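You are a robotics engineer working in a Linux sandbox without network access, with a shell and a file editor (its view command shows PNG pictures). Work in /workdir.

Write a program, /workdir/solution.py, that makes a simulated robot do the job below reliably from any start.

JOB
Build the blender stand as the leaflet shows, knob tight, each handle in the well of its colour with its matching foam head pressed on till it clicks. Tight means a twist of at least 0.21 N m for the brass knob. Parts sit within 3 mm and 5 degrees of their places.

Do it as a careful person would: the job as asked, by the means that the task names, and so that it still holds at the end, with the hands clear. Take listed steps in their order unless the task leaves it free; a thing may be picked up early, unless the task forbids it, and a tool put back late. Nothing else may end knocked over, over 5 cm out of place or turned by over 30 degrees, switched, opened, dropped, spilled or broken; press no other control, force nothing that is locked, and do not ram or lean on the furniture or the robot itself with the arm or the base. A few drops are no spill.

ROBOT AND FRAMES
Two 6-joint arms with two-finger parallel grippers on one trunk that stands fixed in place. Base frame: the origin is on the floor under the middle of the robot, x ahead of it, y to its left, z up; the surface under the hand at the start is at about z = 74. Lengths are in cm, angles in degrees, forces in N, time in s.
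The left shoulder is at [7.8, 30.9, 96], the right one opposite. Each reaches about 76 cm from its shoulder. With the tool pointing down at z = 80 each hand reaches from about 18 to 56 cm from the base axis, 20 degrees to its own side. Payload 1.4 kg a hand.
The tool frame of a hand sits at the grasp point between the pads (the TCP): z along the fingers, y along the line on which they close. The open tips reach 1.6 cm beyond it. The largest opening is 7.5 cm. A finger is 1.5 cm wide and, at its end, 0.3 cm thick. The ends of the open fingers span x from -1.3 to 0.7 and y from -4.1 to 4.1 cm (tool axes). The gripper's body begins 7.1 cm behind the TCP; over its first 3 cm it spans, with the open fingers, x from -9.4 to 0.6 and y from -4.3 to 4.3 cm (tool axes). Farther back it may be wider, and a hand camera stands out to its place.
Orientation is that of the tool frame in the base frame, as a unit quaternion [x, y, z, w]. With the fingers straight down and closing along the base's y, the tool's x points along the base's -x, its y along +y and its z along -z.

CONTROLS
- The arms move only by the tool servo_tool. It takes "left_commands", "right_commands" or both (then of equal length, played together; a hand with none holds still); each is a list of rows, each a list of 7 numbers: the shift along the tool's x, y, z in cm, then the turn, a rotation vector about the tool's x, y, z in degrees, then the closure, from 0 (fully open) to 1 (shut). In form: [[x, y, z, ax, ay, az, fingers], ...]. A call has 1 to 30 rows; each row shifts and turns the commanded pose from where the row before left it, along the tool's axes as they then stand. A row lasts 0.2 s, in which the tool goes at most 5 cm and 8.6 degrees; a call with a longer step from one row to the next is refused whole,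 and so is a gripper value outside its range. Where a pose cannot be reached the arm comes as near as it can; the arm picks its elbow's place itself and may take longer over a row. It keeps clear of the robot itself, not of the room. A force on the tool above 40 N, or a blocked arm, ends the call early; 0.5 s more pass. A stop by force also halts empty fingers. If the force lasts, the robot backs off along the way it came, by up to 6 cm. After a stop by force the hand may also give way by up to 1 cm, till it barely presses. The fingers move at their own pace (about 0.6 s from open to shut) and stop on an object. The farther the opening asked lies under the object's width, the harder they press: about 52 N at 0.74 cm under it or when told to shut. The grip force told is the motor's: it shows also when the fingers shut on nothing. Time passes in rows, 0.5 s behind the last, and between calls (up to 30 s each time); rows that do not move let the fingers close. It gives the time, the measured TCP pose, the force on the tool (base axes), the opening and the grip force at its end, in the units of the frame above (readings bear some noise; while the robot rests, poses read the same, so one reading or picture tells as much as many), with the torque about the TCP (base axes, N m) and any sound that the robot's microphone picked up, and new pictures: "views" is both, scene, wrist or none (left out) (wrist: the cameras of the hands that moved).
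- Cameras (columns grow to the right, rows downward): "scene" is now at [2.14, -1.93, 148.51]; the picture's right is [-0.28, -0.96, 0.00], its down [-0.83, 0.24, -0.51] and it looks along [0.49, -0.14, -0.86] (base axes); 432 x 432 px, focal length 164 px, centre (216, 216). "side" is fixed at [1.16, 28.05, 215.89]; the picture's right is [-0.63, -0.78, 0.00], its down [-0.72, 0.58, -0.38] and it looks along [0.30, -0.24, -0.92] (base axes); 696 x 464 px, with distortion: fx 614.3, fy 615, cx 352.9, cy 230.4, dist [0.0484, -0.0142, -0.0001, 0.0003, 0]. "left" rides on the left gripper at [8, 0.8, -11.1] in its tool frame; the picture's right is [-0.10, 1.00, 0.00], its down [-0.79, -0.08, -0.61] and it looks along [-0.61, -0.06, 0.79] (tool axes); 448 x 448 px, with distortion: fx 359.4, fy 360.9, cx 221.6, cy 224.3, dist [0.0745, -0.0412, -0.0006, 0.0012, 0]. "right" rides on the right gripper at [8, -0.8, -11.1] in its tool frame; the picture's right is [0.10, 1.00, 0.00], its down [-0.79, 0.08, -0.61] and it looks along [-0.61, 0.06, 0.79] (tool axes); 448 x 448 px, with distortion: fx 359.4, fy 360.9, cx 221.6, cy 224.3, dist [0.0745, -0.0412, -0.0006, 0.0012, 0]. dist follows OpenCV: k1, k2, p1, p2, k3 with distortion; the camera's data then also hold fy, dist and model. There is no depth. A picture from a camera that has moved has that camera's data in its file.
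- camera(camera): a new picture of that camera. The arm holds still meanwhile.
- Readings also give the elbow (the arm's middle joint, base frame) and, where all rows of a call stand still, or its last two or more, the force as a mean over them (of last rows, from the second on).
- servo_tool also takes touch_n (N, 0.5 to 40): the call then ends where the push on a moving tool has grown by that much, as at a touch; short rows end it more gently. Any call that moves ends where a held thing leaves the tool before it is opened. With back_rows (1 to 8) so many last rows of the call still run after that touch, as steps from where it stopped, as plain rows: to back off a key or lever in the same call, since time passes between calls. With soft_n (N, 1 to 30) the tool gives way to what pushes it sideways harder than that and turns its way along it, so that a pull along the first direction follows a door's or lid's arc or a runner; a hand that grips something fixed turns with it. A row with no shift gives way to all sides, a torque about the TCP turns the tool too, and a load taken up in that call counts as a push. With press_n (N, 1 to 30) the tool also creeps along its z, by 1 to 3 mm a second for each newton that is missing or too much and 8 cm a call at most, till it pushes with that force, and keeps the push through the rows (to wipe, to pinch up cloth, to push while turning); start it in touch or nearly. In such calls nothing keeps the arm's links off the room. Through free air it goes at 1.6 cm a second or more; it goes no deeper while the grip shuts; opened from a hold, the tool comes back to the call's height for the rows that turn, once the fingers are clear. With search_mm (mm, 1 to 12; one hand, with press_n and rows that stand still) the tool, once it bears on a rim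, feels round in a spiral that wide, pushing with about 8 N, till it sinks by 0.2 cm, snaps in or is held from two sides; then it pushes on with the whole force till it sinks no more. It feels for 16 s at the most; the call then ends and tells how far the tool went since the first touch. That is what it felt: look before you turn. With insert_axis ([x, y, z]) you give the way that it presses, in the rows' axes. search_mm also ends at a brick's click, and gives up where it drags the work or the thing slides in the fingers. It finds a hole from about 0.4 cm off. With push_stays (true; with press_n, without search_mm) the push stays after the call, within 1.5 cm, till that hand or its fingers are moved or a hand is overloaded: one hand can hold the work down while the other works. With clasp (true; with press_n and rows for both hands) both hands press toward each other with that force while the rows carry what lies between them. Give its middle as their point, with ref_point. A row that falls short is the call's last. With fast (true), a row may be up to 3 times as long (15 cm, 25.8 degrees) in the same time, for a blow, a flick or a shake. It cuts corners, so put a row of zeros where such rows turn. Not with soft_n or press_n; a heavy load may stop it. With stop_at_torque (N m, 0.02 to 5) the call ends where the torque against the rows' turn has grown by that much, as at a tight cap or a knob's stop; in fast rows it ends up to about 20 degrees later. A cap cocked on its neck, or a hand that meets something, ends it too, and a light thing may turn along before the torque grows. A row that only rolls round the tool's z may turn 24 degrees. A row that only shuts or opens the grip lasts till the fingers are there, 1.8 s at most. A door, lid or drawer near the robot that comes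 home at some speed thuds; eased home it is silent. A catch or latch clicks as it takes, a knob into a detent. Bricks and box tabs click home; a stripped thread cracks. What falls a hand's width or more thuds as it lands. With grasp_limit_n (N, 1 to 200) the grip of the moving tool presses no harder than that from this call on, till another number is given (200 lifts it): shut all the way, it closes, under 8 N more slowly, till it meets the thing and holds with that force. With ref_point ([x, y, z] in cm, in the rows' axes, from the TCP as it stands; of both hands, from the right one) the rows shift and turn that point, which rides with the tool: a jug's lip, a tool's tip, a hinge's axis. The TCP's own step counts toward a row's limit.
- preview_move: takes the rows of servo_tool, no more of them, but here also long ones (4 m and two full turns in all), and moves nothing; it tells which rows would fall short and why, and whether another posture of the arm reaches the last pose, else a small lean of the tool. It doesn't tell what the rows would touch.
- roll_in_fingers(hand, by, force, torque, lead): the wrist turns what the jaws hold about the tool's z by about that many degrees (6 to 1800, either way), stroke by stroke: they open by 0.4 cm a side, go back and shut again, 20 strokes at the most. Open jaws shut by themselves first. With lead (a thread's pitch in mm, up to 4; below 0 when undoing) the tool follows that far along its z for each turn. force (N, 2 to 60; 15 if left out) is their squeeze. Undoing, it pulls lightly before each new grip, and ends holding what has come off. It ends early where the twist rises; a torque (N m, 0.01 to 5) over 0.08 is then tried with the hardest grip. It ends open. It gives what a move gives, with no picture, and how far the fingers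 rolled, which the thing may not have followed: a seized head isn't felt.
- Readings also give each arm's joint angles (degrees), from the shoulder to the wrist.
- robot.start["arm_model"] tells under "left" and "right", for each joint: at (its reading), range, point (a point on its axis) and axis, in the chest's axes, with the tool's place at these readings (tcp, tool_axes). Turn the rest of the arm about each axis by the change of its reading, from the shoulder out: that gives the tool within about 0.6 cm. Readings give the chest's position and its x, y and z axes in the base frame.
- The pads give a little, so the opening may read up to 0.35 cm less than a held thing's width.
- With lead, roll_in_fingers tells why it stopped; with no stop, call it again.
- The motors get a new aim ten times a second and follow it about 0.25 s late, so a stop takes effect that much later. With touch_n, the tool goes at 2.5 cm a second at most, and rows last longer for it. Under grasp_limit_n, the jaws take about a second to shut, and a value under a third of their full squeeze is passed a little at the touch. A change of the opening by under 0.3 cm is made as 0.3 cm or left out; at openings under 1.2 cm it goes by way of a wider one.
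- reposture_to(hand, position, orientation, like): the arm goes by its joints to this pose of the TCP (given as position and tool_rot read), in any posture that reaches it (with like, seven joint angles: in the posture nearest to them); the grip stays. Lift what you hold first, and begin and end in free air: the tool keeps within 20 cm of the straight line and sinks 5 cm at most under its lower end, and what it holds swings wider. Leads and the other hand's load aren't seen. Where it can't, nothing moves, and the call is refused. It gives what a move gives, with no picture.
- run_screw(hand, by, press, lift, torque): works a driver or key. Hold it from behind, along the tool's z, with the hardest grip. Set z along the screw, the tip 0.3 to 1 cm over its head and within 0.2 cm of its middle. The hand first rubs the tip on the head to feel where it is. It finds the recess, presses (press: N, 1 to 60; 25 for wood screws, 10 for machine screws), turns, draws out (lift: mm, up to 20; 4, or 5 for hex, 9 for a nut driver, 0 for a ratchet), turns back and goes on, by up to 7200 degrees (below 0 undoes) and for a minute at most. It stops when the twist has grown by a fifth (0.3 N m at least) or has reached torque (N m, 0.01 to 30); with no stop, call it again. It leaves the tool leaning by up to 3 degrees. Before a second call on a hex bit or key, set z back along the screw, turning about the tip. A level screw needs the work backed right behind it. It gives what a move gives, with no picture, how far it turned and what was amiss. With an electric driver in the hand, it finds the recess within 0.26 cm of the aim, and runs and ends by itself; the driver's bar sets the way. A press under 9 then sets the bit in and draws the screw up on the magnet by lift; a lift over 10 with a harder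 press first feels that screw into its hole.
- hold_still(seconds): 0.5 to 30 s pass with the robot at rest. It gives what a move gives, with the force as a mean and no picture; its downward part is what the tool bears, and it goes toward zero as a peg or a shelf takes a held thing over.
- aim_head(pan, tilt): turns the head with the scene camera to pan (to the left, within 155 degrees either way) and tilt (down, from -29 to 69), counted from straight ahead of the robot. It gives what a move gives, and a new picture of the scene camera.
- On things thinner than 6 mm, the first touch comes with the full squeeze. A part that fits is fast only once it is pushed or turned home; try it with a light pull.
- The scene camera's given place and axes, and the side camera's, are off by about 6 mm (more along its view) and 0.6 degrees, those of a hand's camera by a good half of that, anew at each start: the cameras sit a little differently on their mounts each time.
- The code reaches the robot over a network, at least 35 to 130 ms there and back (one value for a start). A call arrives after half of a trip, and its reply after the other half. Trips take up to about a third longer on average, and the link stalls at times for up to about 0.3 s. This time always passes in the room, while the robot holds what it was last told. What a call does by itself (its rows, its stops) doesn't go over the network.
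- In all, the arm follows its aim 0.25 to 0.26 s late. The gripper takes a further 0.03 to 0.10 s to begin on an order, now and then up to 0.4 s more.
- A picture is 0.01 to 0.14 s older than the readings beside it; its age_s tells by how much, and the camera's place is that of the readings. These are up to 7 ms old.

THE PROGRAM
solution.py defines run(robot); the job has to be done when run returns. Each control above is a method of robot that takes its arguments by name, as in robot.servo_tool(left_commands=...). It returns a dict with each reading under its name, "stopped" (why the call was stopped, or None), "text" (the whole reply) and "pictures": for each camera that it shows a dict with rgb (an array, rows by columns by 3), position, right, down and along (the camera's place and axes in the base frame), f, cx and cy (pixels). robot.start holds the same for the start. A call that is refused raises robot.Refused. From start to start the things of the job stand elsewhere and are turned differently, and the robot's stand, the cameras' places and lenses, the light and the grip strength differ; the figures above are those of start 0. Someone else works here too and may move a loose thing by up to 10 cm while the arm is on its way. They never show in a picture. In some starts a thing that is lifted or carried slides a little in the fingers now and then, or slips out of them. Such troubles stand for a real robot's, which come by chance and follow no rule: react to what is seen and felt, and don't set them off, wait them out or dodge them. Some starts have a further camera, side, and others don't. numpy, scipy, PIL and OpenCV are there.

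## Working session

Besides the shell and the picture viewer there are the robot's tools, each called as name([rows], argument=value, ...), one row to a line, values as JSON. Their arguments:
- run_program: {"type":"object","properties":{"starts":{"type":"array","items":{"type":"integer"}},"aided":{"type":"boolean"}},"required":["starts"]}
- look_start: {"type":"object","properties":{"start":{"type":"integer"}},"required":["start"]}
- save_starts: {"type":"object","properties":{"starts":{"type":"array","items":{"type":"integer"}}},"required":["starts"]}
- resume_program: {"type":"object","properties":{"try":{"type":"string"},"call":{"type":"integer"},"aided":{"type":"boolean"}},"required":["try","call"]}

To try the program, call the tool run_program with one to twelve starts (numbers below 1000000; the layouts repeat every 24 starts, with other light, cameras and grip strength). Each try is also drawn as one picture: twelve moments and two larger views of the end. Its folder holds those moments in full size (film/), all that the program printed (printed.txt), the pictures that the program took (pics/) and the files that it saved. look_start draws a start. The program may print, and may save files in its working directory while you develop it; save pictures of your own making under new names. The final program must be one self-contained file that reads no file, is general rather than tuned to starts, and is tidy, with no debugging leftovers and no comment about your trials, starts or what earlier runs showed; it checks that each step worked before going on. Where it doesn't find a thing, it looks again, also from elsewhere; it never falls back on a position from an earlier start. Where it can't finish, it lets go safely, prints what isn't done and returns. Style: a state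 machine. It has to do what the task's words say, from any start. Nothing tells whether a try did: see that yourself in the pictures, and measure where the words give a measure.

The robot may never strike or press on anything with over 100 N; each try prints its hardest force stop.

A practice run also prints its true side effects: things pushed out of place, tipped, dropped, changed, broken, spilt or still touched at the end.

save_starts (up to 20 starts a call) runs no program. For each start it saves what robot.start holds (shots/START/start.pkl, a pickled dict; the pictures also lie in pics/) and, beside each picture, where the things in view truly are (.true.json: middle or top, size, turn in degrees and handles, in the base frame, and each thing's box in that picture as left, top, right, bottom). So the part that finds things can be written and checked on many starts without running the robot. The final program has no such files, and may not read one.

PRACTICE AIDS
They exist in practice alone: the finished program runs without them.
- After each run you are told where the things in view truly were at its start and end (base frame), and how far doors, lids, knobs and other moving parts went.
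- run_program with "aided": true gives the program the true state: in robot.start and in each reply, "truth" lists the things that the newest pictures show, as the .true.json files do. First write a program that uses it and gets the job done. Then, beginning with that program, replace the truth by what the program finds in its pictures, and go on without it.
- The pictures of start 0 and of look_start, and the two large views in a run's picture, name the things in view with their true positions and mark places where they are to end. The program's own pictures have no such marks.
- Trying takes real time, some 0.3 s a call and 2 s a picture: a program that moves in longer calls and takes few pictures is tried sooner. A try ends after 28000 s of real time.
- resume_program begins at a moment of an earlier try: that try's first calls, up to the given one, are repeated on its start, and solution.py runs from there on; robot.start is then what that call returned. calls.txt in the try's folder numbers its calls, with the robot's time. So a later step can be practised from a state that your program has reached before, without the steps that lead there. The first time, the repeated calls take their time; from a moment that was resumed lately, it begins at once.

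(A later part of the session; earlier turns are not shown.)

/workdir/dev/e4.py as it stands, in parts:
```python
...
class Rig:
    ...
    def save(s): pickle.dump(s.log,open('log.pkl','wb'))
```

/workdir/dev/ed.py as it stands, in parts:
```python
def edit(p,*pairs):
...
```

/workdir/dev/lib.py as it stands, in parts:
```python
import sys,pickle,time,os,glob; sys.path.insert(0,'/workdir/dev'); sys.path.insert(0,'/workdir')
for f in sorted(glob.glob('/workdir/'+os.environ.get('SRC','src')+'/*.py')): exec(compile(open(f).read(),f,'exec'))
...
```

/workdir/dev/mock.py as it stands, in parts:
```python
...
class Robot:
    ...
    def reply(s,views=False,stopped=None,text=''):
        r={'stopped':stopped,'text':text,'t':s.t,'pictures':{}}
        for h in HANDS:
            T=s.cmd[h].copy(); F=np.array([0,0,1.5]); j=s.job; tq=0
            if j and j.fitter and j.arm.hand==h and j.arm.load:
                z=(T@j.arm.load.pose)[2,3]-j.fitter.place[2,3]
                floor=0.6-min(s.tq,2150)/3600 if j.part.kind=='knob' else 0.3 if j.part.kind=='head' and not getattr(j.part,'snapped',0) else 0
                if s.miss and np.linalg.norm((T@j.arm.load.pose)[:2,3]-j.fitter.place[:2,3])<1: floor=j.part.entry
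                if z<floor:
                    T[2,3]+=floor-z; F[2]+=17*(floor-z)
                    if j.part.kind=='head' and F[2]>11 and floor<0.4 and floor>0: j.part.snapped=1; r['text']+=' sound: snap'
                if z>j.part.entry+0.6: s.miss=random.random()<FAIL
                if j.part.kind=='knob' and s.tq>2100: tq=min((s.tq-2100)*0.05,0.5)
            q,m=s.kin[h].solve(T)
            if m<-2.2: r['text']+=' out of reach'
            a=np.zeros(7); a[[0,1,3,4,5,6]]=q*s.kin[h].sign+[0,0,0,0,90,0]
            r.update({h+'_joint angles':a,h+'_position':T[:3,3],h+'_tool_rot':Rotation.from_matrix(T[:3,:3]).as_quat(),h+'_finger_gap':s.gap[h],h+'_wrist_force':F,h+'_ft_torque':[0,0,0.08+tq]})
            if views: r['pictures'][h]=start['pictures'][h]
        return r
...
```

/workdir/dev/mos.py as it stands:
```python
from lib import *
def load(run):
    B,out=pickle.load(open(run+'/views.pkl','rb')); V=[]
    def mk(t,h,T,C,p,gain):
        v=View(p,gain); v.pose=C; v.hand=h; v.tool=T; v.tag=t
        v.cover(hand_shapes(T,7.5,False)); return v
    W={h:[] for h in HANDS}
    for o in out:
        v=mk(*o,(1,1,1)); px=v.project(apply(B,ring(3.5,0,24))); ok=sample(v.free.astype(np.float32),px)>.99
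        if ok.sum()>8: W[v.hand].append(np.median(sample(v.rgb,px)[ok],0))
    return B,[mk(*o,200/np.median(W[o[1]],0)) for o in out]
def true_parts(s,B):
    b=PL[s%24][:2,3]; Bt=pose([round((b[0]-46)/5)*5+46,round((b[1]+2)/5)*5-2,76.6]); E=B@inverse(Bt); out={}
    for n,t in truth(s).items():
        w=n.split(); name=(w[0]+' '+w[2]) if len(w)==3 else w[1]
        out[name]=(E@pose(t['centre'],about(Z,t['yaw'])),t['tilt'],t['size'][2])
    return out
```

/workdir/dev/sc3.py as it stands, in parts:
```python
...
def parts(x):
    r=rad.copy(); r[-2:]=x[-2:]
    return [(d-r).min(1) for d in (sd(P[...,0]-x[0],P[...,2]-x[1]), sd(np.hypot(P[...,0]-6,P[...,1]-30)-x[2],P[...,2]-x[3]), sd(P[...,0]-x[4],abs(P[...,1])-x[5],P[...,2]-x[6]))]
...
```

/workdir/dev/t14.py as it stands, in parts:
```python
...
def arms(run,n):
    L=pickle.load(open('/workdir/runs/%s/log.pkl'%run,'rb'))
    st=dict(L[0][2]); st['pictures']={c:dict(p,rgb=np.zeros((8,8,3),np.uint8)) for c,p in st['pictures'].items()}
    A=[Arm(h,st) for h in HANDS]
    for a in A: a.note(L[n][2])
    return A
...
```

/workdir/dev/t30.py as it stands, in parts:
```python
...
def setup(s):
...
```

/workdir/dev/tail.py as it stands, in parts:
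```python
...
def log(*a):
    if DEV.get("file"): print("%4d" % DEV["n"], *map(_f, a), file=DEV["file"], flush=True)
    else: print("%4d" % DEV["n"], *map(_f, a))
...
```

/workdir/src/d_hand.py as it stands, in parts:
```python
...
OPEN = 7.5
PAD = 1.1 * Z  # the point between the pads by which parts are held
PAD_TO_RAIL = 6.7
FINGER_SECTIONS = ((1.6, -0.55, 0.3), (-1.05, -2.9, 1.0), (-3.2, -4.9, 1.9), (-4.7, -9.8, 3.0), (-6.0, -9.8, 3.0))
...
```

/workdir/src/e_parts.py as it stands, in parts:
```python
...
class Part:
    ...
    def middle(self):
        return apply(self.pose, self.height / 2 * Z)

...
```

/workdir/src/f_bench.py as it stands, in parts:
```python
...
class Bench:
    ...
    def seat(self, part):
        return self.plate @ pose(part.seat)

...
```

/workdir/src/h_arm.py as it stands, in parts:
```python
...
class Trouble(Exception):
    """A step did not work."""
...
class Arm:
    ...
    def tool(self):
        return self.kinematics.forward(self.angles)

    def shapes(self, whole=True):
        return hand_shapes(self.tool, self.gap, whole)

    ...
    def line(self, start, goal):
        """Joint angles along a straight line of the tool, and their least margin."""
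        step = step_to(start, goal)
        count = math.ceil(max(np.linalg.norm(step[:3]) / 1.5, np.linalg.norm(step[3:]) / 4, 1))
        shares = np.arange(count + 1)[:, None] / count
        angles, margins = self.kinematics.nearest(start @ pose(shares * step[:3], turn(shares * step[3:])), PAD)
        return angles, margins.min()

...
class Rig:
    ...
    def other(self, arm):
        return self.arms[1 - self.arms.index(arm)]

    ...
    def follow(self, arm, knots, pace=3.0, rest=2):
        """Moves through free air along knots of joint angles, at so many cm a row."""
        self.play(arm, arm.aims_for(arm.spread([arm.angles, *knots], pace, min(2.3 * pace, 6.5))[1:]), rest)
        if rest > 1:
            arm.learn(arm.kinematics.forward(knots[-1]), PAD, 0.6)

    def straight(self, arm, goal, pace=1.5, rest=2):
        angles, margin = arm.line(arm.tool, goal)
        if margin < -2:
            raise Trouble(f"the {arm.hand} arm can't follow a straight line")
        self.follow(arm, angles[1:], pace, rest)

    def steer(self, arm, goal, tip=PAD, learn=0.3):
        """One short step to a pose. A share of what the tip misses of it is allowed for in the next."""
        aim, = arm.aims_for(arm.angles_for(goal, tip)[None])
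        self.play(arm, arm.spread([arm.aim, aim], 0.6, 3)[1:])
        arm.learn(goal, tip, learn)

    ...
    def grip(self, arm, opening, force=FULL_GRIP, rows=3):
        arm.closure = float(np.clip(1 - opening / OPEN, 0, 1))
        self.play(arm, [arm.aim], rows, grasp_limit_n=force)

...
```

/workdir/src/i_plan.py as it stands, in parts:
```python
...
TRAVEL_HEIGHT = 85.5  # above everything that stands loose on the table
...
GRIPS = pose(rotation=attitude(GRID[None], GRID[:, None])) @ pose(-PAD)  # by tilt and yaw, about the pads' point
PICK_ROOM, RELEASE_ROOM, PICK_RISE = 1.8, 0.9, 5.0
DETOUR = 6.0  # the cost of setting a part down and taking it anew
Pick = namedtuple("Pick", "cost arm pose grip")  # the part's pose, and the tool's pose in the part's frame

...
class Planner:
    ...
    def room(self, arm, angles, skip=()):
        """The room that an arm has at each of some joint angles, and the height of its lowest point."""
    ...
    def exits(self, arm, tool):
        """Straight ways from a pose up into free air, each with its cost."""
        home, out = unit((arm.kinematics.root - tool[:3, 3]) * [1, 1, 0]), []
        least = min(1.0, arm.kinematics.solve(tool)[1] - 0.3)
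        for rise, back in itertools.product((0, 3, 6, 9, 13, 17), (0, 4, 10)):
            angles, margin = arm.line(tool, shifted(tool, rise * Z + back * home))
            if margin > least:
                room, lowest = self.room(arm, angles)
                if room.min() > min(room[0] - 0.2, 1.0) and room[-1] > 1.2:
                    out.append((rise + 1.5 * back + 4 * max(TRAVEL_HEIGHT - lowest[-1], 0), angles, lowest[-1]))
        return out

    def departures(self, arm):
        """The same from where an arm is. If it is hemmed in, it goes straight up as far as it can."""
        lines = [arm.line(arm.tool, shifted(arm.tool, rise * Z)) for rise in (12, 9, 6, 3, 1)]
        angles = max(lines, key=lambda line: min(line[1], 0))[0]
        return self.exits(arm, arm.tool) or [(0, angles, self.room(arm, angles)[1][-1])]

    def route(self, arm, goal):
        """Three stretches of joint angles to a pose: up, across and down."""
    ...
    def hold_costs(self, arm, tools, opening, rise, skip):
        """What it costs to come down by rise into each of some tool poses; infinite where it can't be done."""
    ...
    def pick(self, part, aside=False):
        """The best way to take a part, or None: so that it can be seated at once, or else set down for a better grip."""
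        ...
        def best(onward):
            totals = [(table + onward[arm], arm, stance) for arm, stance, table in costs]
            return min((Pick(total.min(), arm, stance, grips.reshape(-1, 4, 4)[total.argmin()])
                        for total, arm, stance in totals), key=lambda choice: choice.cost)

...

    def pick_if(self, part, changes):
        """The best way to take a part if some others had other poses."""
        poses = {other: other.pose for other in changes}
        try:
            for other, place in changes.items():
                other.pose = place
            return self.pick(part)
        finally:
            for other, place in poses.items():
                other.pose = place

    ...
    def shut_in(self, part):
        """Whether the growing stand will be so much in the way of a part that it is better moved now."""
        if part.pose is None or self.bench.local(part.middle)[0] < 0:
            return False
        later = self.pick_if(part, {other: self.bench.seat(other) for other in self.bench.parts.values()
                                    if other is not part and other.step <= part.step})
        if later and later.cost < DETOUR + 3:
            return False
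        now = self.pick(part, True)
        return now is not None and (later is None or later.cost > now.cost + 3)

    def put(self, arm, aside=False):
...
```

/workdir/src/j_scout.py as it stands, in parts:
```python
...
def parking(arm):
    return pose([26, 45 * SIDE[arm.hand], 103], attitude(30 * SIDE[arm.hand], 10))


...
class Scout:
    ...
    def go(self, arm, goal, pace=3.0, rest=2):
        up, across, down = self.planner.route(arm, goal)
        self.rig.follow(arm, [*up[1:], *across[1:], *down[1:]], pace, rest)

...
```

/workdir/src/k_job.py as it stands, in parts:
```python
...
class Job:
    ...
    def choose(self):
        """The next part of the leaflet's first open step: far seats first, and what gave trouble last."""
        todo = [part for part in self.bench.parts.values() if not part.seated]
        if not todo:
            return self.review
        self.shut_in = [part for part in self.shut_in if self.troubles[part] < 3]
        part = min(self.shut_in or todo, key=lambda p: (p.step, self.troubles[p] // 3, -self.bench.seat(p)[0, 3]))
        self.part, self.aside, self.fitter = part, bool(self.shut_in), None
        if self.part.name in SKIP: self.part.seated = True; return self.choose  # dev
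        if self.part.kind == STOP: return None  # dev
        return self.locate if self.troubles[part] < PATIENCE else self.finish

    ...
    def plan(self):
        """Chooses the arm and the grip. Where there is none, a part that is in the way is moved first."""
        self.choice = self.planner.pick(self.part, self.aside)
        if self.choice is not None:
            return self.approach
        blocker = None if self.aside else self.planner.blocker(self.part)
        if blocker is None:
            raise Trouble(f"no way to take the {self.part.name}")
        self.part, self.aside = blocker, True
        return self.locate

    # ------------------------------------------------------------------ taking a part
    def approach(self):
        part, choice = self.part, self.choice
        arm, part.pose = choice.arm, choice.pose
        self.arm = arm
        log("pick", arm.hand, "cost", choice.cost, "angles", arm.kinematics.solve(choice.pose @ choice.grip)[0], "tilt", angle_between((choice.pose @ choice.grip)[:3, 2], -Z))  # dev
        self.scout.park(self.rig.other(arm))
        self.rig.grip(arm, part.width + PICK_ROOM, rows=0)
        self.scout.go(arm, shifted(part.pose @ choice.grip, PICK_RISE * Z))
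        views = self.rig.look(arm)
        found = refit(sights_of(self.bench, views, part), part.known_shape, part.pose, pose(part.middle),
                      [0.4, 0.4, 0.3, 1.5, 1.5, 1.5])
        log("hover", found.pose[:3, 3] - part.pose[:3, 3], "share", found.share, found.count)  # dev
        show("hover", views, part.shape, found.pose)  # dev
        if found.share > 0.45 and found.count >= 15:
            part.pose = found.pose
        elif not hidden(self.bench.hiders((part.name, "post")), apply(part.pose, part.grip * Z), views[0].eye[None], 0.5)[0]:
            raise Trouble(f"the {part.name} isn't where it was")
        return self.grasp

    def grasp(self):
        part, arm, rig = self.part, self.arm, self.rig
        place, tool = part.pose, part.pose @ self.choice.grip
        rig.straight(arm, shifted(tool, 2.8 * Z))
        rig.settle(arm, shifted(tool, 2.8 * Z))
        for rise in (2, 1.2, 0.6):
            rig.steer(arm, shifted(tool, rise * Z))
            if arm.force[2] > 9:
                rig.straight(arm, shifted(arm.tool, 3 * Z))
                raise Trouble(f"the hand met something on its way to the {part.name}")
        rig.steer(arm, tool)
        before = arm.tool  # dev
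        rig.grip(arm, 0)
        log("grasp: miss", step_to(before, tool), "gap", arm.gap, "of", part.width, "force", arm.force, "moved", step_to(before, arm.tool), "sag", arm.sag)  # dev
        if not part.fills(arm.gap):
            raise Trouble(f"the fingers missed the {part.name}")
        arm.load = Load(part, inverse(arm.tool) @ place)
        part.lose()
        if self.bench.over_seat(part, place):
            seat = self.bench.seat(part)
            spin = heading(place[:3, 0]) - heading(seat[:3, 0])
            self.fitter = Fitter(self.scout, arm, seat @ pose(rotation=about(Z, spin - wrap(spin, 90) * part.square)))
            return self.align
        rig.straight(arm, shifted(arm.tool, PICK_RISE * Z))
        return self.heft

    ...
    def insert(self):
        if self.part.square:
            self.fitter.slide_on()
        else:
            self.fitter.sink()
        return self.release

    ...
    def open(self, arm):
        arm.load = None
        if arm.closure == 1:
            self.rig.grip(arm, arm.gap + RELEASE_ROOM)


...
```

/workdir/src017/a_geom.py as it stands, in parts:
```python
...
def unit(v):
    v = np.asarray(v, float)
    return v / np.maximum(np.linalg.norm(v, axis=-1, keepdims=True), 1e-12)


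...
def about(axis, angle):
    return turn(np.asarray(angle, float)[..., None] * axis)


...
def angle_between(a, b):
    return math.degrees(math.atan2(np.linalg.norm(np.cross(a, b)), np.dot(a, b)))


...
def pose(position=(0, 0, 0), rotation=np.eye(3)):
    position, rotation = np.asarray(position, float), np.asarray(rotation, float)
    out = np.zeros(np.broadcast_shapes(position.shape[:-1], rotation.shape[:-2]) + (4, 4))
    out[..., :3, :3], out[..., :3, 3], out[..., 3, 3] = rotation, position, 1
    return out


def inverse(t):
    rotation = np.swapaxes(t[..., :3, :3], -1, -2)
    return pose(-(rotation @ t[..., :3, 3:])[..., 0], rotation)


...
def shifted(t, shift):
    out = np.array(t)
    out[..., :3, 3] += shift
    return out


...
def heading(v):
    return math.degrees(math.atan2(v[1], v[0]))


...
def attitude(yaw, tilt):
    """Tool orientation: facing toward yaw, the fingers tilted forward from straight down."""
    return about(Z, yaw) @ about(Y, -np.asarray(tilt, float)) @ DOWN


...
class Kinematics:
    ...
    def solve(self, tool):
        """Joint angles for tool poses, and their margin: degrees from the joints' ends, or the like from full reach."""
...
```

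```bash
cd /workdir && cp -r src /tmp/src_before && cat > /tmp/m0.py <<'EOF'
arm=job.rig.arms[0]; P=job.planner
__builtins__.print('tool',arm.tool[:3,3],arm.angles,arm.load, 'other',job.rig.arms[1].tool[:3,3])
__builtins__.print('exits',[(round(c,1),round(l,1)) for c,a,l in P.exits(arm,arm.tool)])
for rise in (0,3,6,9,13):
    a,m=arm.line(arm.tool,shifted(arm.tool,rise*Z)); r,l=P.room(arm,a); __builtins__.print(rise,m,r.round(1),l[-1])
try:
    P.route(arm,parking(arm)); __builtins__.print('ok')
except Exception as e: __builtins__.print(e)
pickle.dump((arm.angles,arm.gap,job.rig.arms[1].angles),open('/tmp/m0.pkl','wb'))
EOF
cd dev && timeout 560 python mock.py 0 0 /tmp/m0.py 2>&1 | tail -30; grep -n "^.*--\|PRINT" /tmp/mock0.txt | tail -40
```

```text
Trouble: the knob doesn't get tight.
Trouble: no free way for the left arm.
Trouble: no free way for the left arm.
Trouble: no free way for the left arm.
Trouble: no free way for the left arm.
Trouble: no free way for the left arm.
Trouble: no free way for the left arm.
Trouble: no free way for the left arm.
Trouble: no free way for the left arm.
Not done: knob, teal handle, blue handle, purple handle, pink handle, red handle, orange handle, yellow handle, green handle, teal head, blue head, purple head, pink head, red head, orange head, yellow head, green head.
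sim 953.8000000000652 calls 529 cpu 16.06106185913086
tool [45.76 -7.47 87.59] [-47.56  59.5   40.13  64.03 -26.58 -59.17] None other [ 25.9  -44.8  102.88]
exits []
0 3.6393836941422366 [0.1 0.1] 85.8627123590429
3 -0.31351692983288904 [0.1 0.1 0.2] 88.86271235904292
6 -0.31351692983288904 [0.1 0.1 0.2 1.4 2.8] 91.7629884781559
9 -0.31351692983288904 [0.1 0.1 0.2 1.4 2.8 4.3 5.7] 94.66500215817796
13 -0.3752902074638371 [0.1 0.1 0.1 1.2 2.6 4.  5.4 6.8 8.2 9.6] 98.52186662615132
no free way for the left arm
244:   0 -- recover knob
245:   0 -- choose knob
246:   0 -- locate knob
247:   0 PRINT Trouble: no free way for the left arm.
248:   0 -- recover knob
249:   0 -- open_up knob
250:   0 -- choose knob
251:   0 -- locate knob
252:   0 PRINT Trouble: no free way for the left arm.
253:   0 -- recover knob
254:   0 -- open_up knob
255:   0 -- choose knob
256:   0 -- locate knob
257:   0 PRINT Trouble: no free way for the left arm.
258:   0 -- recover knob
259:   0 -- open_up knob
260:   0 -- choose knob
261:   0 -- locate knob
262:   0 PRINT Trouble: no free way for the left arm.
263:   0 -- recover knob
264:   0 -- open_up knob
265:   0 -- choose knob
266:   0 -- locate knob
267:   0 PRINT Trouble: no free way for the left arm.
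268:   0 -- recover knob
269:   0 -- open_up knob
270:   0 -- choose knob
271:   0 -- locate knob
272:   0 PRINT Trouble: no free way for the left arm.
273:   0 -- recover knob
274:   0 -- open_up knob
275:   0 -- choose knob
276:   0 -- locate knob
277:   0 PRINT Trouble: no free way for the left arm.
278:   0 -- recover knob
279:   0 -- open_up knob
280:   0 -- choose knob
281:   0 -- finish knob
282:   0 PRINT Trouble: no free way for the left arm.
283:   0 PRINT Not done: knob, teal handle, blue handle, purple handle, pink handle, red handle, orange handle, yellow handle, green handle, teal head, blue head, purple head, pink head, red head, orange head, yellow head, green head.
```

```bash
cd /workdir && ls shots/11/pics shots/16/pics runs | head -150 | tr '\n' ' '; cd dev && timeout 500 python t30.py
```

```text
runs: 003_start0 004_start0 005_start0 006_start13 006_start22 006_start8 007_start0 008_start0 008_start1 008_start10 008_start11 008_start12 008_start14 008_start16 008_start17 008_start2 008_start3 008_start4 008_start8 009_start3 009_start4 010_start3 011_start3 012_start3 012_start8 013_start3 013_start7 014_start3 014_start7 015_start13 015_start18 015_start20 015_start3 015_start7 015_start9 016_start0 016_start13 016_start18 016_start20 016_start4 016_start9 017_start15 017_start19 017_start21 017_start23 017_start25 017_start34 017_start35 017_start36 017_start41 017_start46 017_start5 017_start6 018_start3  shots/11/pics: 000_left.json 000_left.png 000_left.true.json 000_right.json 000_right.png 000_right.true.json 000_scene.json 000_scene.png 000_scene.true.json 000_side.json 000_side.png 000_side.true.json  shots/16/pics: 000_left.json 000_left.png 000_left.true.json 000_right.json 000_right.png 000_right.true.json 000_scene.json 000_scene.png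 000_scene.true.json 000_side.json 000_side.png 000_side.true.json 11 [68.  -6.8 75.2] 173.0 -4.199999999999999 1.1336946330592994 []
left margin [(-135, np.float64(-9.9)), (-130, np.float64(-3.6)), (-125, np.float64(2.0)), (-120, np.float64(6.7)), (-80, np.float64(4.1)), (-75, np.float64(-1.1)), (-70, np.float64(-7.1))]
left pick []
left onward [(-140, np.float64(19.3)), (-135, np.float64(17.4)), (-130, np.float64(17.2)), (-125, np.float64(16.4)), (-120, np.float64(16.2)), (-115, np.float64(16.1)), (-110, np.float64(15.7)), (-105, np.float64(15.7)), (-100, np.float64(15.7)), (-95, np.float64(15.8)), (-90, np.float64(15.7)), (-85, np.float64(15.1)), (85, np.float64(15.4)), (90, np.float64(15.5)), (95, np.float64(15.3)), (100, np.float64(15.3)), (105, np.float64(15.3)), (110, np.float64(15.3)), (115, np.float64(15.3)), (120, np.float64(15.3)), (125, np.float64(15.3)), (130, np.float64(15.5)), (135, np.float64(15.7)), (140, np.float64(16.0)), (145, np.float64(16.3)), (150, np.float64(17.0)), (155, np.float64(17.3)), (160, np.float64(21.9))]
right margin [(-145, np.float64(-10.1)), (-140, np.float64(-2.0)), (-135, np.float64(5.6)), (-70, np.float64(5.6)), (-65, np.float64(2.4)), (-60, np.float64(-0.4)), (-55, np.float64(-3.7)), (-50, np.float64(-9.7)), (110, np.float64(-9.9)), (115, np.float64(-6.3)), (120, np.float64(-7.0)), (125, np.float64(-8.2)), (130, np.float64(-7.1)), (135, np.float64(-6.1)), (140, np.float64(-7.6)), (145, np.float64(-10.7)), (150, np.float64(-10.8))]
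right pick []
right onward [(-140, np.float64(19.3)), (-135, np.float64(17.4)), (-130, np.float64(17.3)), (-125, np.float64(16.4)), (-120, np.float64(15.9)), (-115, np.float64(15.7)), (-110, np.float64(14.9)), (-105, np.float64(14.7)), (-100, np.float64(14.5)), (-95, np.float64(14.6)), (-90, np.float64(14.8)), (-85, np.float64(14.6)), (85, np.float64(14.0)), (90, np.float64(14.2)), (95, np.float64(14.0)), (100, np.float64(13.9)), (105, np.float64(13.9)), (110, np.float64(14.0)), (115, np.float64(14.1)), (120, np.float64(14.2)), (125, np.float64(14.3)), (130, np.float64(14.5)), (135, np.float64(14.9)), (140, np.float64(15.3)), (145, np.float64(15.7)), (150, np.float64(16.3)), (155, np.float64(16.7)), (160, np.float64(21.6))]
16 [73.9 -4.  75.9] 0.0 -0.10000000000000497 4.779742850738117 []
left margin [(65, np.float64(-8.6)), (70, np.float64(-4.9)), (75, np.float64(-2.1)), (80, np.float64(-0.5)), (85, np.float64(-0.0)), (90, np.float64(-0.7)), (95, np.float64(-2.6)), (100, np.float64(-5.5)), (105, np.float64(-9.5))]
left pick []
left onward [(-140, np.float64(22.3)), (-135, np.float64(21.9)), (-130, np.float64(21.3)), (-125, np.float64(20.9)), (-120, np.float64(21.6)), (-115, np.float64(21.6)), (-110, np.float64(22.1)), (-105, np.float64(22.3)), (-100, np.float64(22.8)), (-95, np.float64(23.3)), (-90, np.float64(20.4)), (-85, np.float64(17.6)), (85, np.float64(17.7)), (90, np.float64(18.3)), (95, np.float64(16.5)), (100, np.float64(16.2)), (105, np.float64(15.5)), (110, np.float64(15.2)), (115, np.float64(15.2)), (120, np.float64(14.7)), (125, np.float64(14.3)), (130, np.float64(14.2)), (135, np.float64(14.3)), (140, np.float64(14.6)), (145, np.float64(14.9)), (150, np.float64(15.6)), (155, np.float64(15.9)), (160, np.float64(20.5))]
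right margin [(55, np.float64(-6.1)), (60, np.float64(-0.5)), (65, np.float64(4.2)), (70, np.float64(7.9)), (100, np.float64(6.4)), (105, np.float64(2.2)), (110, np.float64(-2.9)), (115, np.float64(-8.9))]
right pick []
right onward [(-140, np.float64(18.2)), (-135, np.float64(17.0)), (-130, np.float64(16.6)), (-125, np.float64(16.0)), (-120, np.float64(15.6)), (-115, np.float64(15.5)), (-110, np.float64(15.5)), (-105, np.float64(15.5)), (-100, np.float64(15.5)), (-95, np.float64(15.7)), (-90, np.float64(15.9)), (-85, np.float64(15.8)), (85, np.float64(14.7)), (90, np.float64(15.0)), (95, np.float64(14.8)), (100, np.float64(14.8)), (105, np.float64(14.9)), (110, np.float64(15.0)), (115, np.float64(15.2)), (120, np.float64(15.4)), (125, np.float64(15.6)), (130, np.float64(15.8)), (135, np.float64(16.0)), (140, np.float64(16.3)), (145, np.float64(16.6)), (150, np.float64(17.3)), (155, np.float64(17.6)), (160, np.float64(22.2))]
[[-173.  -88.    2.  -88.  -88. -118.]
 [ 148.  118.  175.   88.   88.  118.]]
```

```bash
cd /workdir && python - <<'EOF'
from PIL import Image
import json
ims=[]
for s in (11,16):
    a=Image.open(f'shots/{s}/pics/000_side.png').convert('RGB')
    t=json.load(open(f'shots/{s}/pics/000_side.true.json'))
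    print(s, type(t), (t if isinstance(t,list) else t.get('things',t)) and '')
    L=t if isinstance(t,list) else t.get('things')
    for o in L: print('  ',{k:v for k,v in o.items() if k not in('handles',)})
    ims.append(a.resize((1044,696),Image.LANCZOS))
W=Image.new('RGB',(1044,1392))
for i,a in enumerate(ims): W.paste(a,(0,696*i))
W.save('v/far.png')
EOF
```

```text
11 <class 'dict'> 
   {'name': 'thick spacer', 'centre': [57.3, 29.8, 76.5], 'size': [2.8, 2.8, 3.4], 'yaw': -84.0, 'tilt': 0, 'foot_top_z': [74.8, 78.2], 'box': [483, 273, 500, 288]}
   {'name': 'holed disc', 'centre': [54.5, -25.5, 76.0], 'size': [15.0, 15.0, 2.4], 'yaw': -90.0, 'tilt': 0, 'foot_top_z': [74.8, 77.2], 'box': [204, 281, 274, 351]}
   {'name': 'slim sleeve', 'centre': [63.7, 9.7, 76.8], 'size': [2.2, 2.2, 4.0], 'yaw': 17.0, 'tilt': 0, 'foot_top_z': [74.8, 78.8], 'box': [401, 321, 413, 332]}
   {'name': 'red blender handle', 'centre': [32.0, 22.5, 79.0], 'size': [2.6, 2.5, 8.5], 'yaw': 110.0, 'tilt': 0, 'foot_top_z': [74.8, 83.3], 'box': [430, 170, 443, 182]}
   {'name': 'orange blender handle', 'centre': [49.4, 24.6, 79.0], 'size': [2.6, 2.5, 8.5], 'yaw': 28.0, 'tilt': 0, 'foot_top_z': [74.8, 83.3], 'box': [456, 238, 471, 254]}
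   {'name': 'yellow blender handle', 'centre': [41.9, 13.1, 79.0], 'size': [2.6, 2.5, 8.5], 'yaw': -100.0, 'tilt': 0, 'foot_top_z': [74.8, 83.3], 'box': [397, 214, 410, 231]}
   {'name': 'green blender handle', 'centre': [29.0, 28.7, 78.2], 'size': [2.6, 2.5, 8.5], 'yaw': -61.0, 'tilt': 0, 'foot_top_z': [74.0, 82.5], 'box': [454, 146, 468, 166]}
   {'name': 'teal blender handle', 'centre': [59.4, 19.9, 79.0], 'size': [2.6, 2.5, 8.5], 'yaw': -99.0, 'tilt': 0, 'foot_top_z': [74.8, 83.3], 'box': [444, 290, 460, 302]}
   {'name': 'blue blender handle', 'centre': [34.0, 7.3, 79.0], 'size': [2.6, 2.5, 8.5], 'yaw': -90.0, 'tilt': 0, 'foot_top_z': [74.8, 83.3], 'box': [364, 184, 376, 202]}
   {'name': 'purple blender handle', 'centre': [52.8, 19.4, 79.0], 'size': [2.6, 2.5, 8.5], 'yaw': -45.0, 'tilt': 0, 'foot_top_z': [74.8, 83.3], 'box': [436, 259, 450, 273]}
   {'name': 'pink blender handle', 'centre': [30.3, 2.9, 79.0], 'size': [2.6, 2.5, 8.5], 'yaw': -124.0, 'tilt': 0, 'foot_top_z': [74.8, 83.3], 'box': [341, 171, 353, 190]}
   {'name': 'brass knob', 'centre': [53.1, 13.0, 75.8], 'size': [3.0, 3.0, 2.0], 'yaw': 38.0, 'tilt': 0, 'foot_top_z': [74.8, 76.8], 'box': [404, 269, 418, 284]}
   {'name': 'red foam head', 'centre': [39.7, -15.6, 75.9], 'size': [2.8, 2.8, 2.3], 'yaw': -114.0, 'tilt': 0, 'foot_top_z': [74.8, 77.1], 'box': [266, 234, 280, 248]}
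   {'name': 'orange foam head', 'centre': [48.7, -37.2, 75.6], 'size': [2.8, 2.8, 2.3], 'yaw': -78.0, 'tilt': 21, 'foot_top_z': [73.9, 77.2], 'box': [175, 293, 190, 306]}
   {'name': 'yellow foam head', 'centre': [68.0, -6.8, 75.2], 'size': [2.8, 2.8, 2.3], 'yaw': -74.0, 'tilt': 173, 'foot_top_z': [73.8, 76.6], 'box': [328, 354, 342, 368]}
   {'name': 'green foam head', 'centre': [38.1, -20.8, 75.9], 'size': [2.8, 2.8, 2.3], 'yaw': -109.0, 'tilt': 0, 'foot_top_z': [74.8, 77.1], 'box': [242, 232, 256, 245]}
16 <class 'dict'> 
   {'name': 'thick spacer', 'centre': [40.3, 24.5, 76.5], 'size': [2.8, 2.8, 3.4], 'yaw': -46.0, 'tilt': 0, 'foot_top_z': [74.8, 78.2], 'box': [360, 157, 371, 171]}
   {'name': 'holed disc', 'centre': [68.0, -20.4, 76.0], 'size': [15.0, 15.0, 2.4], 'yaw': -80.0, 'tilt': 0, 'foot_top_z': [74.8, 77.2], 'box': [278, 324, 341, 389]}
   {'name': 'slim sleeve', 'centre': [73.1, 23.3, 76.8], 'size': [2.2, 2.2, 4.0], 'yaw': -176.0, 'tilt': 0, 'foot_top_z': [74.8, 78.8], 'box': [444, 243, 456, 256]}
   {'name': 'red blender handle', 'centre': [75.0, 32.3, 78.2], 'size': [2.6, 2.5, 8.5], 'yaw': 166.0, 'tilt': 0, 'foot_top_z': [74.0, 82.5], 'box': [473, 221, 489, 238]}
   {'name': 'orange blender handle', 'centre': [41.6, 12.4, 79.0], 'size': [2.6, 2.5, 8.5], 'yaw': 102.0, 'tilt': 0, 'foot_top_z': [74.8, 83.3], 'box': [331, 180, 341, 199]}
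   {'name': 'yellow blender handle', 'centre': [62.6, 21.5, 79.0], 'size': [2.6, 2.5, 8.5], 'yaw': 26.0, 'tilt': 0, 'foot_top_z': [74.8, 83.3], 'box': [412, 213, 424, 230]}
   {'name': 'green blender handle', 'centre': [45.2, 1.7, 79.0], 'size': [2.6, 2.5, 8.5], 'yaw': 69.0, 'tilt': 0, 'foot_top_z': [74.8, 83.3], 'box': [308, 216, 319, 233]}
   {'name': 'teal blender handle', 'centre': [70.3, 32.1, 79.0], 'size': [2.6, 2.5, 8.5], 'yaw': 117.0, 'tilt': 0, 'foot_top_z': [74.8, 83.3], 'box': [461, 208, 476, 225]}
   {'name': 'blue blender handle', 'centre': [44.2, 17.5, 79.0], 'size': [2.6, 2.5, 8.5], 'yaw': 171.0, 'tilt': 0, 'foot_top_z': [74.8, 83.3], 'box': [352, 175, 362, 194]}
   {'name': 'purple blender handle', 'centre': [50.8, 31.4, 79.0], 'size': [2.6, 2.5, 8.5], 'yaw': 7.0, 'tilt': 0, 'foot_top_z': [74.8, 83.3], 'box': [406, 159, 418, 179]}
   {'name': 'pink blender handle', 'centre': [59.9, 36.0, 79.0], 'size': [2.6, 2.5, 8.5], 'yaw': 155.0, 'tilt': 0, 'foot_top_z': [74.8, 83.3], 'box': [442, 171, 456, 190]}
   {'name': 'brass knob', 'centre': [68.0, 23.0, 75.8], 'size': [3.0, 3.0, 2.0], 'yaw': -90.0, 'tilt': 0, 'foot_top_z': [74.8, 76.8], 'box': [427, 231, 440, 244]}
   {'name': 'red foam head', 'centre': [40.4, 2.1, 75.9], 'size': [2.8, 2.8, 2.3], 'yaw': 81.0, 'tilt': 0, 'foot_top_z': [74.8, 77.1], 'box': [300, 211, 311, 223]}
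   {'name': 'orange foam head', 'centre': [73.9, -4.0, 75.9], 'size': [2.8, 2.8, 2.3], 'yaw': 92.0, 'tilt': 0, 'foot_top_z': [74.8, 77.1], 'box': [370, 320, 381, 333]}
   {'name': 'yellow foam head', 'centre': [51.7, -5.4, 75.9], 'size': [2.8, 2.8, 2.3], 'yaw': -126.0, 'tilt': 0, 'foot_top_z': [74.8, 77.1], 'box': [306, 260, 317, 272]}
   {'name': 'green foam head', 'centre': [50.1, -11.6, 75.9], 'size': [2.8, 2.8, 2.3], 'yaw': -38.0, 'tilt': 0, 'foot_top_z': [74.8, 77.1], 'box': [283, 271, 296, 283]}
```

View /workdir/v/far.png

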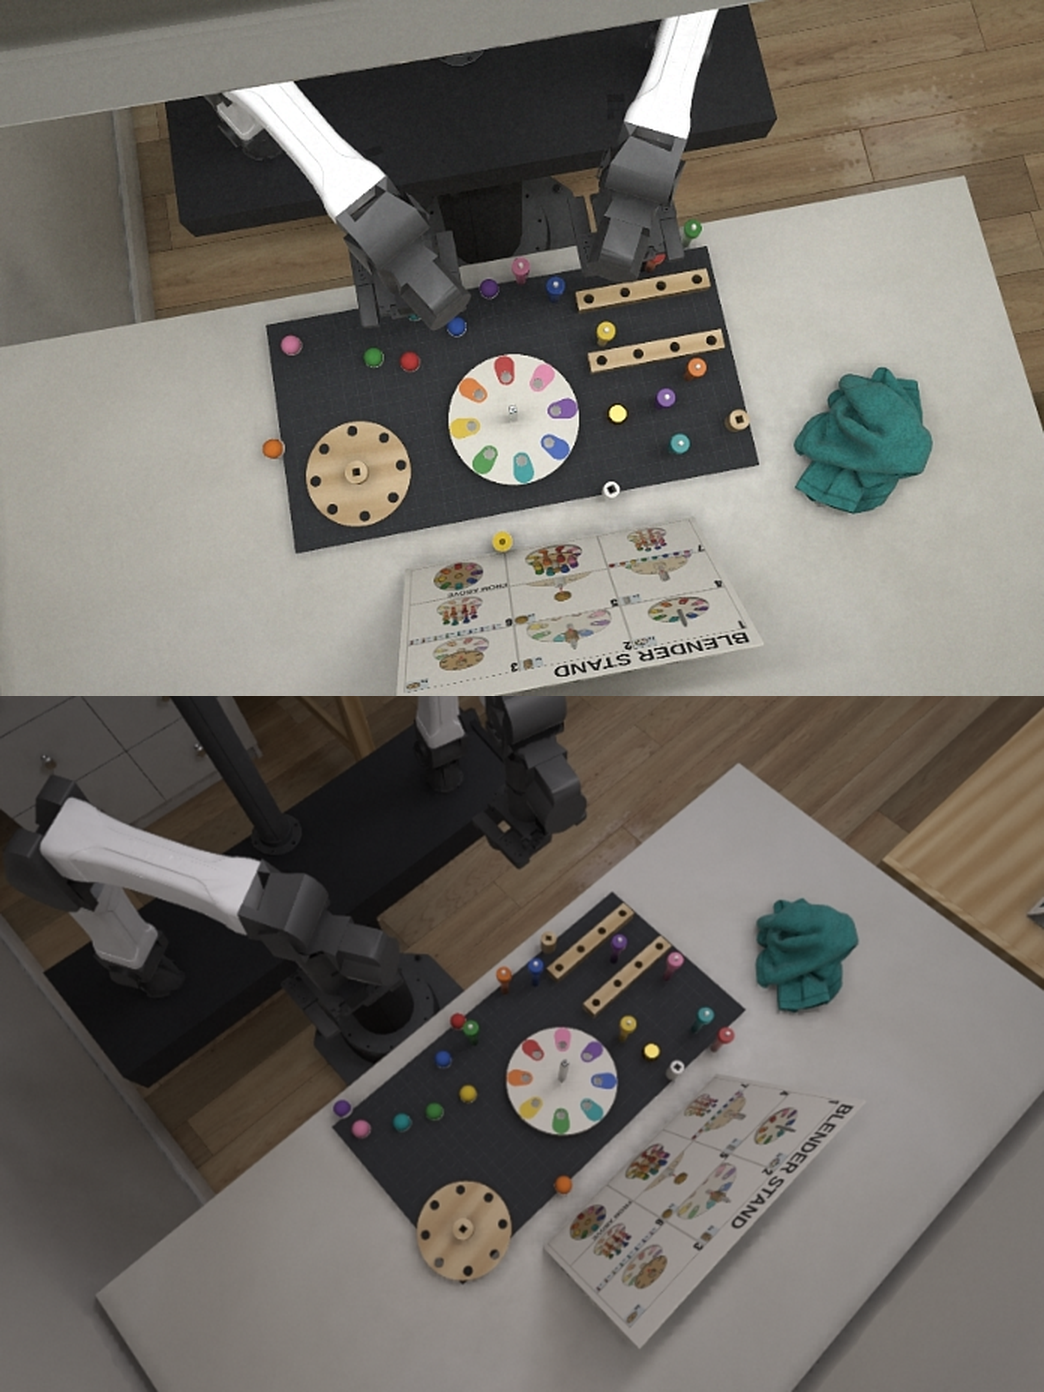

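```bash
cd /workdir && cat dev/ed.py && cat > /tmp/e1.py <<'EOF'
import sys; sys.path.insert(0,'/workdir/dev')
from ed import edit
edit('i_plan.py',
'''            if margin > least:
                room, lowest = self.room(arm, angles)
                if room.min() > min(room[0] - 0.2, 1.0) and room[-1] > 1.2:
                    out.append((rise + 1.5 * back + 4 * max(TRAVEL_HEIGHT - lowest[-1], 0), angles, lowest[-1]))
''','''            if margin > min(least, -0.6):
                room, lowest = self.room(arm, angles)
                if room.min() > min(room[0] - 0.2, 1.0) and room[-1] > 1.2:
                    cost = rise + 1.5 * back + 4 * max(TRAVEL_HEIGHT - lowest[-1], 0) + 15 * (margin < least)
                    out.append((cost, angles, lowest[-1]))
''',
'''key=lambda line: min(line[1], 0))[0]''','''key=lambda line: min(line[1], -0.6))[0]''',
'''PICK_ROOM, RELEASE_ROOM, PICK_RISE = 1.8, 0.9, 5.0
''','''PICK_ROOM, RELEASE_ROOM, PICK_RISE = 1.8, 0.9, 5.0
RAKE = 4.5  # how far a part that is out of reach is drawn nearer
''',
'''    def pick_if(self, part, changes):
''','''    def rake(self, part):
        """The best way to lay shut fingertips just behind the top of a part and draw it nearer, or None."""
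        options = []
        for arm in self.rig.arms:
            outward = arm.outward(part.middle)
            tip = np.r_[part.middle[:2], part.pose[2, 3] + part.depth(-part.pose[:3, 2])] + 0.7 * outward
            yaws, tilts, rolls = (a.ravel() for a in np.meshgrid(
                heading(outward) + np.arange(-30, 31, 10), np.arange(30, 71, 5), np.arange(-90, 91, 15)))
            tools = pose(tip, attitude(yaws, tilts) @ about(Z, rolls)) @ pose(-FINGERTIP)
            costs = sum(self.hold_costs(arm, shifted(tools, -back * outward - 0.5 * Z), 0, PICK_RISE, (part.name,))
                        for back in (0, RAKE / 2, RAKE))
            options.append(Pick(costs.min(), arm, part.pose, inverse(part.pose) @ tools[costs.argmin()], 0))
        choice = min(options, key=lambda option: option.cost)
        return choice if np.isfinite(choice.cost) else None

    def pick_if(self, part, changes):
''',
'''Pick = namedtuple("Pick", "cost arm pose grip")  # the part's pose, and the tool's pose in the part's frame''',
'''Pick = namedtuple("Pick", "cost arm pose grip opening")  # pose is the part's, grip the tool's in the part's frame''',
'''            return min((Pick(total.min(), arm, stance, grips.reshape(-1, 4, 4)[total.argmin()])
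''','''            return min((Pick(total.min(), arm, stance, grips.reshape(-1, 4, 4)[total.argmin()], part.width + PICK_ROOM)
''',
'''        later = self.pick_if(part, {other: self.bench.seat(other) for other in self.bench.parts.values()
                                    if other is not part and other.step <= part.step})
        if later and later.cost < DETOUR + 3:
            return False
        now = self.pick(part, True)
        return now is not None and (later is None or later.cost > now.cost + 3)
''','''        others = [other for other in self.bench.parts.values() if other is not part]
        later = self.pick_if(part, {other: self.bench.seat(other) for other in others if other.step <= part.step})
        if later and later.cost < DETOUR + 3:
            return False
        now = self.pick(part, True)
        if now is None:
            return later is None and self.pick_if(part, dict.fromkeys(others)) is None
        return later is None or later.cost > now.cost + 3
''',
'''        home, out = unit((arm.kinematics.root - tool[:3, 3]) * [1, 1, 0]), []
''','''        home, out = -arm.outward(tool[:3, 3]), []
''')
edit('h_arm.py',
'''    def shapes(self, whole=True):
''','''    def outward(self, point):
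        """The level direction from the shoulder to a point."""
        return unit((point - self.kinematics.root) * [1, 1, 0])

    def shapes(self, whole=True):
''')
edit('d_hand.py','''PAD = 1.1 * Z  # the point between the pads by which parts are held
''','''PAD, FINGERTIP = 1.1 * Z, 1.6 * Z  # parts are held by the first of these points
''')
edit('k_job.py',
'''        """Chooses the arm and the grip. Where there is none, a part that is in the way is moved first."""
        self.choice = self.planner.pick(self.part, self.aside)
        if self.choice is not None:
            return self.approach
        blocker = None if self.aside else self.planner.blocker(self.part)
        if blocker is None:
            raise Trouble(f"no way to take the {self.part.name}")
        self.part, self.aside = blocker, True
        return self.locate
''','''        """Chooses the arm and the grip. With none, what is in the way is moved first, or the part is drawn nearer."""
        self.choice = self.planner.pick(self.part, self.aside)
        blocker = None if self.choice else self.planner.blocker(self.part)
        if blocker:
            self.troubles[self.part] += 1
            self.part, self.aside = blocker, True
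            return self.locate
        self.choice = self.choice or self.planner.rake(self.part)
        if self.choice is None:
            raise Trouble(f"no way to take the {self.part.name}")
        return self.approach
''',
'''        self.rig.grip(arm, part.width + PICK_ROOM, rows=0)
        self.scout.go(arm, shifted(part.pose @ choice.grip, PICK_RISE * Z))
''','''        self.rig.grip(arm, choice.opening, rows=0)
        self.scout.go(arm, shifted(part.pose @ choice.grip, PICK_RISE * Z))
''',
'''        return self.grasp

    def grasp(self):
        part, arm, rig = self.part, self.arm, self.rig
        place, tool = part.pose, part.pose @ self.choice.grip
        rig.straight(arm, shifted(tool, 2.8 * Z))
''','''        return self.descend

    def descend(self):
        part, arm, rig, tool = self.part, self.arm, self.rig, self.part.pose @ self.choice.grip
        rig.straight(arm, shifted(tool, 2.8 * Z))
''',
'''        rig.steer(arm, tool)
        before = arm.tool  # dev
        rig.grip(arm, 0)
''','''        return self.grasp if self.choice.opening else self.draw_nearer

    def draw_nearer(self):
        """Presses lightly on the part with the shut fingertips and pulls it toward the shoulder."""
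        part, arm, rig = self.part, self.arm, self.rig
        pull = -RAKE * arm.outward(part.middle)
        for depth in (-0.3, 0, 0.2, 0.4, 0.6):
            tool = shifted(part.pose @ self.choice.grip, -depth * Z)
            rig.steer(arm, tool, learn=0.3 * (depth < 0))
            log("  rake", depth, "miss", arm.tool[:3, 3] - tool[:3, 3], "F", arm.force)  # dev
            if arm.force[2] > 6:
                break
        part.pose = shifted(part.pose, pull)
        self.troubles[part] += 1
        rig.straight(arm, shifted(tool, pull), 0.4, rest=1)
        log("  raked", arm.tool[:3, 3] - tool[:3, 3], "F", arm.force)  # dev
        rig.straight(arm, shifted(tool, pull + PICK_RISE * Z))
        rig.grip(arm, part.width + PICK_ROOM)
        return self.choose

    def grasp(self):
        part, arm, rig = self.part, self.arm, self.rig
        place, tool = part.pose, part.pose @ self.choice.grip
        rig.steer(arm, tool)
        before = arm.tool  # dev
        rig.grip(arm, 0)
''',
'''self.shut_in = [part for part in self.shut_in if self.troubles[part] < 3]''',
'''self.shut_in = [part for part in self.shut_in if self.troubles[part] < 5]''')
EOF
python /tmp/e1.py && cd dev && cat > /tmp/t31.py <<'EOF'
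import sys; sys.path.insert(0,'/workdir/dev')
from t30 import *
for s,n in ((11,'yellow head'),(16,'orange head')):
    rig,b,P=setup(s); p=b.parts[n]
    for a in rig.arms: a.read=a.kinematics.solve(parking(a))[0]
    print(s,'shut in',[q.name for q in b.parts.values() if P.shut_in(q)])
    for k in range(3):
        c=P.pick(p,True); print(' pick',c and (round(c.cost,1),c.arm.hand,c.arm.kinematics.solve(c.pose@c.grip)), p.middle)
        if c: break
        print(' blocker',P.blocker(p))
        c=P.rake(p); print(' rake',c and (round(c.cost,1),c.arm.hand,c.arm.kinematics.solve(c.pose@c.grip),angle_between((c.pose@c.grip)[:3,2],-Z)))
        if not c: break
        P.route(c.arm,shifted(c.pose@c.grip,5*Z))
        p.pose=shifted(p.pose,-(2.5 if s==11 else 4)*c.arm.outward(p.middle))
EOF
python /tmp/t31.py
```

```text
def edit(p,*pairs):
    p='/workdir/src/'+p; s=open(p).read()
    for a,b in zip(pairs[::2],pairs[1::2]):
        if isinstance(a,tuple):
            assert s.count(a[0])==1,(p,s.count(a[0]),a); i=s.index(a[0]); j=s.index(a[1],i+1) if a[1] else len(s); s=s[:i]+b+s[j:]
        else:
            assert s.count(a)==1,(p,s.count(a),a); s=s.replace(a,b)
    open(p,'w').write(s)
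11 shut in ['yellow head']
 pick None [68.  -6.8 75.2]
 blocker None
 rake (np.float64(3.0), 'right', (array([ 23.76,  67.86,  60.67,   1.51,   2.48, -42.92]), np.float64(15.25394106989459)), 50.0)
 pick (np.float64(18.4), 'right', (array([ 20.4 ,  63.86,  69.03,  -1.33,  -3.52, -12.15]), np.float64(21.745430536168282))) [65.66 -7.68 75.2 ]
16 shut in ['orange head']
 pick None [73.9 -4.  75.9]
 blocker None
 rake (np.float64(9.0), 'right', (array([ 22.13,  81.08,  41.86,  -2.65,  -7.63, -64.44]), np.float64(4.373346791651824)), 59.99999999999999)
 pick (np.float64(12.0), 'right', (array([20.76, 78.21, 39.83, 11.97, -0.95, -0.8 ]), np.float64(3.5170815158946427))) [70.16 -5.43 75.9 ]
```

```bash
cd /workdir && cat > /tmp/e2.py <<'EOF'
import sys; sys.path.insert(0,'/workdir/dev')
from ed import edit
edit('k_job.py',
'''        pull = -RAKE * arm.outward(part.middle)
''','''        pull, unloaded = -RAKE * arm.outward(part.middle), arm.force[2]
''',
'''            if arm.force[2] > 6:
                break
        part.pose''','''            if arm.force[2] > unloaded + 4.5:
                break
        part.pose''',
'''        rig.straight(arm, shifted(tool, pull), 0.4, rest=1)
''','''        rig.follow(arm, arm.line(tool, shifted(tool, pull))[0], 0.4, rest=1)
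''')
EOF
python /tmp/e2.py; cd dev; sed -i "s/if j.part.kind=='knob' and s.tq>2100: tq=min((s.tq-2100)\*0.05,0.5)/if j.part.kind=='knob' and s.tq>2100: tq=0.5/" mock.py; (timeout 570 python mock.py 11 0 > /tmp/o11.txt 2>&1 &  timeout 570 python mock.py 16 0 > /tmp/o16.txt 2>&1; wait); tail /tmp/o11.txt /tmp/o16.txt; grep -v "  to \|sight\|press\|handle\b.*1.0 200" /tmp/mock11.txt | head -70 | cut -c1-200
```

```text
==> /tmp/o11.txt <==
Trouble: the knob doesn't get tight.
Trouble: the right hand doesn't get where it should.
Trouble: the knob doesn't get tight.
Trouble: the knob doesn't get tight.
Trouble: the knob doesn't get tight.
Trouble: the knob doesn't get tight.
Trouble: the knob doesn't get tight.
Trouble: the knob doesn't get tight.
Not done: knob, teal handle, blue handle, purple handle, pink handle, red handle, orange handle, yellow handle, green handle, teal head, blue head, purple head, pink head, red head, orange head, yellow head, green head.
sim 4254.199999998716 calls 2142 cpu 39.08583354949951

==> /tmp/o16.txt <==
Trouble: the knob doesn't get tight.
Trouble: the knob doesn't get tight.
Trouble: the knob doesn't get tight.
Trouble: the knob doesn't get tight.
Trouble: the knob doesn't get tight.
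Trouble: the knob doesn't get tight.
Trouble: the knob doesn't get tight.
Not done: knob, teal handle, blue handle, purple handle, pink handle, red handle, orange handle, yellow handle, green handle, teal head, blue head, purple head, pink head, red head, orange head, yellow head, green head.
sim 4779.5999999985725 calls 2765 cpu 43.12444710731506
   0 -- survey 
   0 plate [51.00 -2.00 76.60] 0.00 0 [[0.00 0.00 0.00 0.00 0.00 0.00] [0.00 0.00 0.00 0.00 0.00 0.00]]
   0 shut in [yellow head]
   0 -- choose 
   0 -- locate yellow head
   0 inspect yellow head [67.96 -6.67 76.34] slope 173.00 yaw 31.89 share 1.00 200 like 1.00 [173.00 173.00 173.00] [2.00 2.00 2.00]
   0 -- plan yellow head
   0 PRINT Trouble: no way to take the yellow head.
   0 -- recover yellow head
   0 -- open_up yellow head
   0 -- choose yellow head
   0 -- locate yellow head
   0 inspect yellow head [67.96 -6.67 76.34] slope 173.00 yaw 31.89 share 1.00 200 like 1.00 [173.00 173.00 173.00] [2.00 2.00 2.00]
   0 -- plan yellow head
   0 PRINT Trouble: no way to take the yellow head.
   0 -- recover yellow head
   0 -- open_up yellow head
   0 -- choose yellow head
   0 -- locate yellow head
   0 inspect yellow head [67.96 -6.67 76.34] slope 173.00 yaw 31.89 share 1.00 200 like 1.00 [173.00 173.00 173.00] [2.00 2.00 2.00]
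   0 -- plan yellow head
   0 PRINT Trouble: no way to take the yellow head.
   0 -- recover yellow head
   0 -- open_up yellow head
   0 -- choose yellow head
   0 -- locate yellow head
   0 inspect yellow head [67.96 -6.67 76.34] slope 173.00 yaw 31.89 share 1.00 200 like 1.00 [173.00 173.00 173.00] [2.00 2.00 2.00]
   0 -- plan yellow head
   0 PRINT Trouble: no way to take the yellow head.
   0 -- recover yellow head
   0 -- open_up yellow head
   0 -- choose yellow head
   0 -- locate yellow head
   0 inspect yellow head [67.96 -6.67 76.34] slope 173.00 yaw 31.89 share 1.00 200 like 1.00 [173.00 173.00 173.00] [2.00 2.00 2.00]
   0 -- plan yellow head
   0 PRINT Trouble: no way to take the yellow head.
   0 -- recover yellow head
   0 -- open_up yellow head
   0 -- choose yellow head
   0 -- locate spacer
   0 inspect spacer [57.30 29.80 74.80] slope 0.00 yaw 0.00 share 1.00 200 like 1.00 [0.00 0.00 0.00] [2.00 2.00 2.00]
   0 -- plan spacer
   0 -- approach spacer
   0 pick left cost 0.66 angles [3.33 42.59 100.72 -0.93 14.75 18.28] tilt 40.00
   0 hover [0.00 0.00 0.00] share 1.00 200
   0 -- descend spacer
   0 -- grasp spacer
   0 grasp: miss [-0.01 0.00 -0.01 0.13 0.04 0.05] gap 2.70 of 2.80 force [0.00 0.00 1.50] moved [0.00 0.00 0.00 0.00 0.00 0.00] sag [-0.02 -0.28 0.01 0.34 -0.16 -0.17]
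   0 -- heft spacer
   0 held [0.00 0.00 0.00 0.00 0.00 0.00] share 1.00 200 gap 2.70
   0 -- carry spacer
   0 put True [51.00 -2.00 76.60] slope 0.00 angles [-38.04 46.90 87.78 6.74 -11.62 -14.05] tilt 40.04
   0 -- align spacer
   0 observer 75.19 [-17.16 -22.37 10.26]
   0 -- insert spacer
   0 -- release spacer
   0 -- check spacer
   0 check spacer [0.00 0.00 0.00] slope 0.00 yaw 0.00 share 1.00 200 sz 0.01 [0.10 0.10]
   0 -- choose spacer
   0 -- locate disc
   0 inspect disc [54.50 -25.50 74.80] slope 0.00 yaw 0.00 share 1.00 200 like 1.00 [0.00 0.00 0.00] [2.00 2.00 2.00]
   0 -- plan disc
   0 -- approach disc
   0 pick right cost 0.11 angles [3.62 42.47 97.21 11.34 -8.10 -14.28] tilt 30.00
   0 hover [0.00 0.00 0.00] share 1.00 200
   0 -- descend disc
   0 -- grasp disc
   0 grasp: miss [-0.00 -0.00 -0.00 -0.07 0.06 -0.06] gap 3.10 of 3.20 force [0.00 0.00 1.50] moved [0.00 0.00 0.00 0.00 0.00 0.00] sag [-0.02 -0.29 0.01 0.34 0.23 0.29]
   0 -- heft disc
   0 held [0.00 0.00 0.00 0.00 0.00 0.00] share 1.00 200 gap 3.10
```

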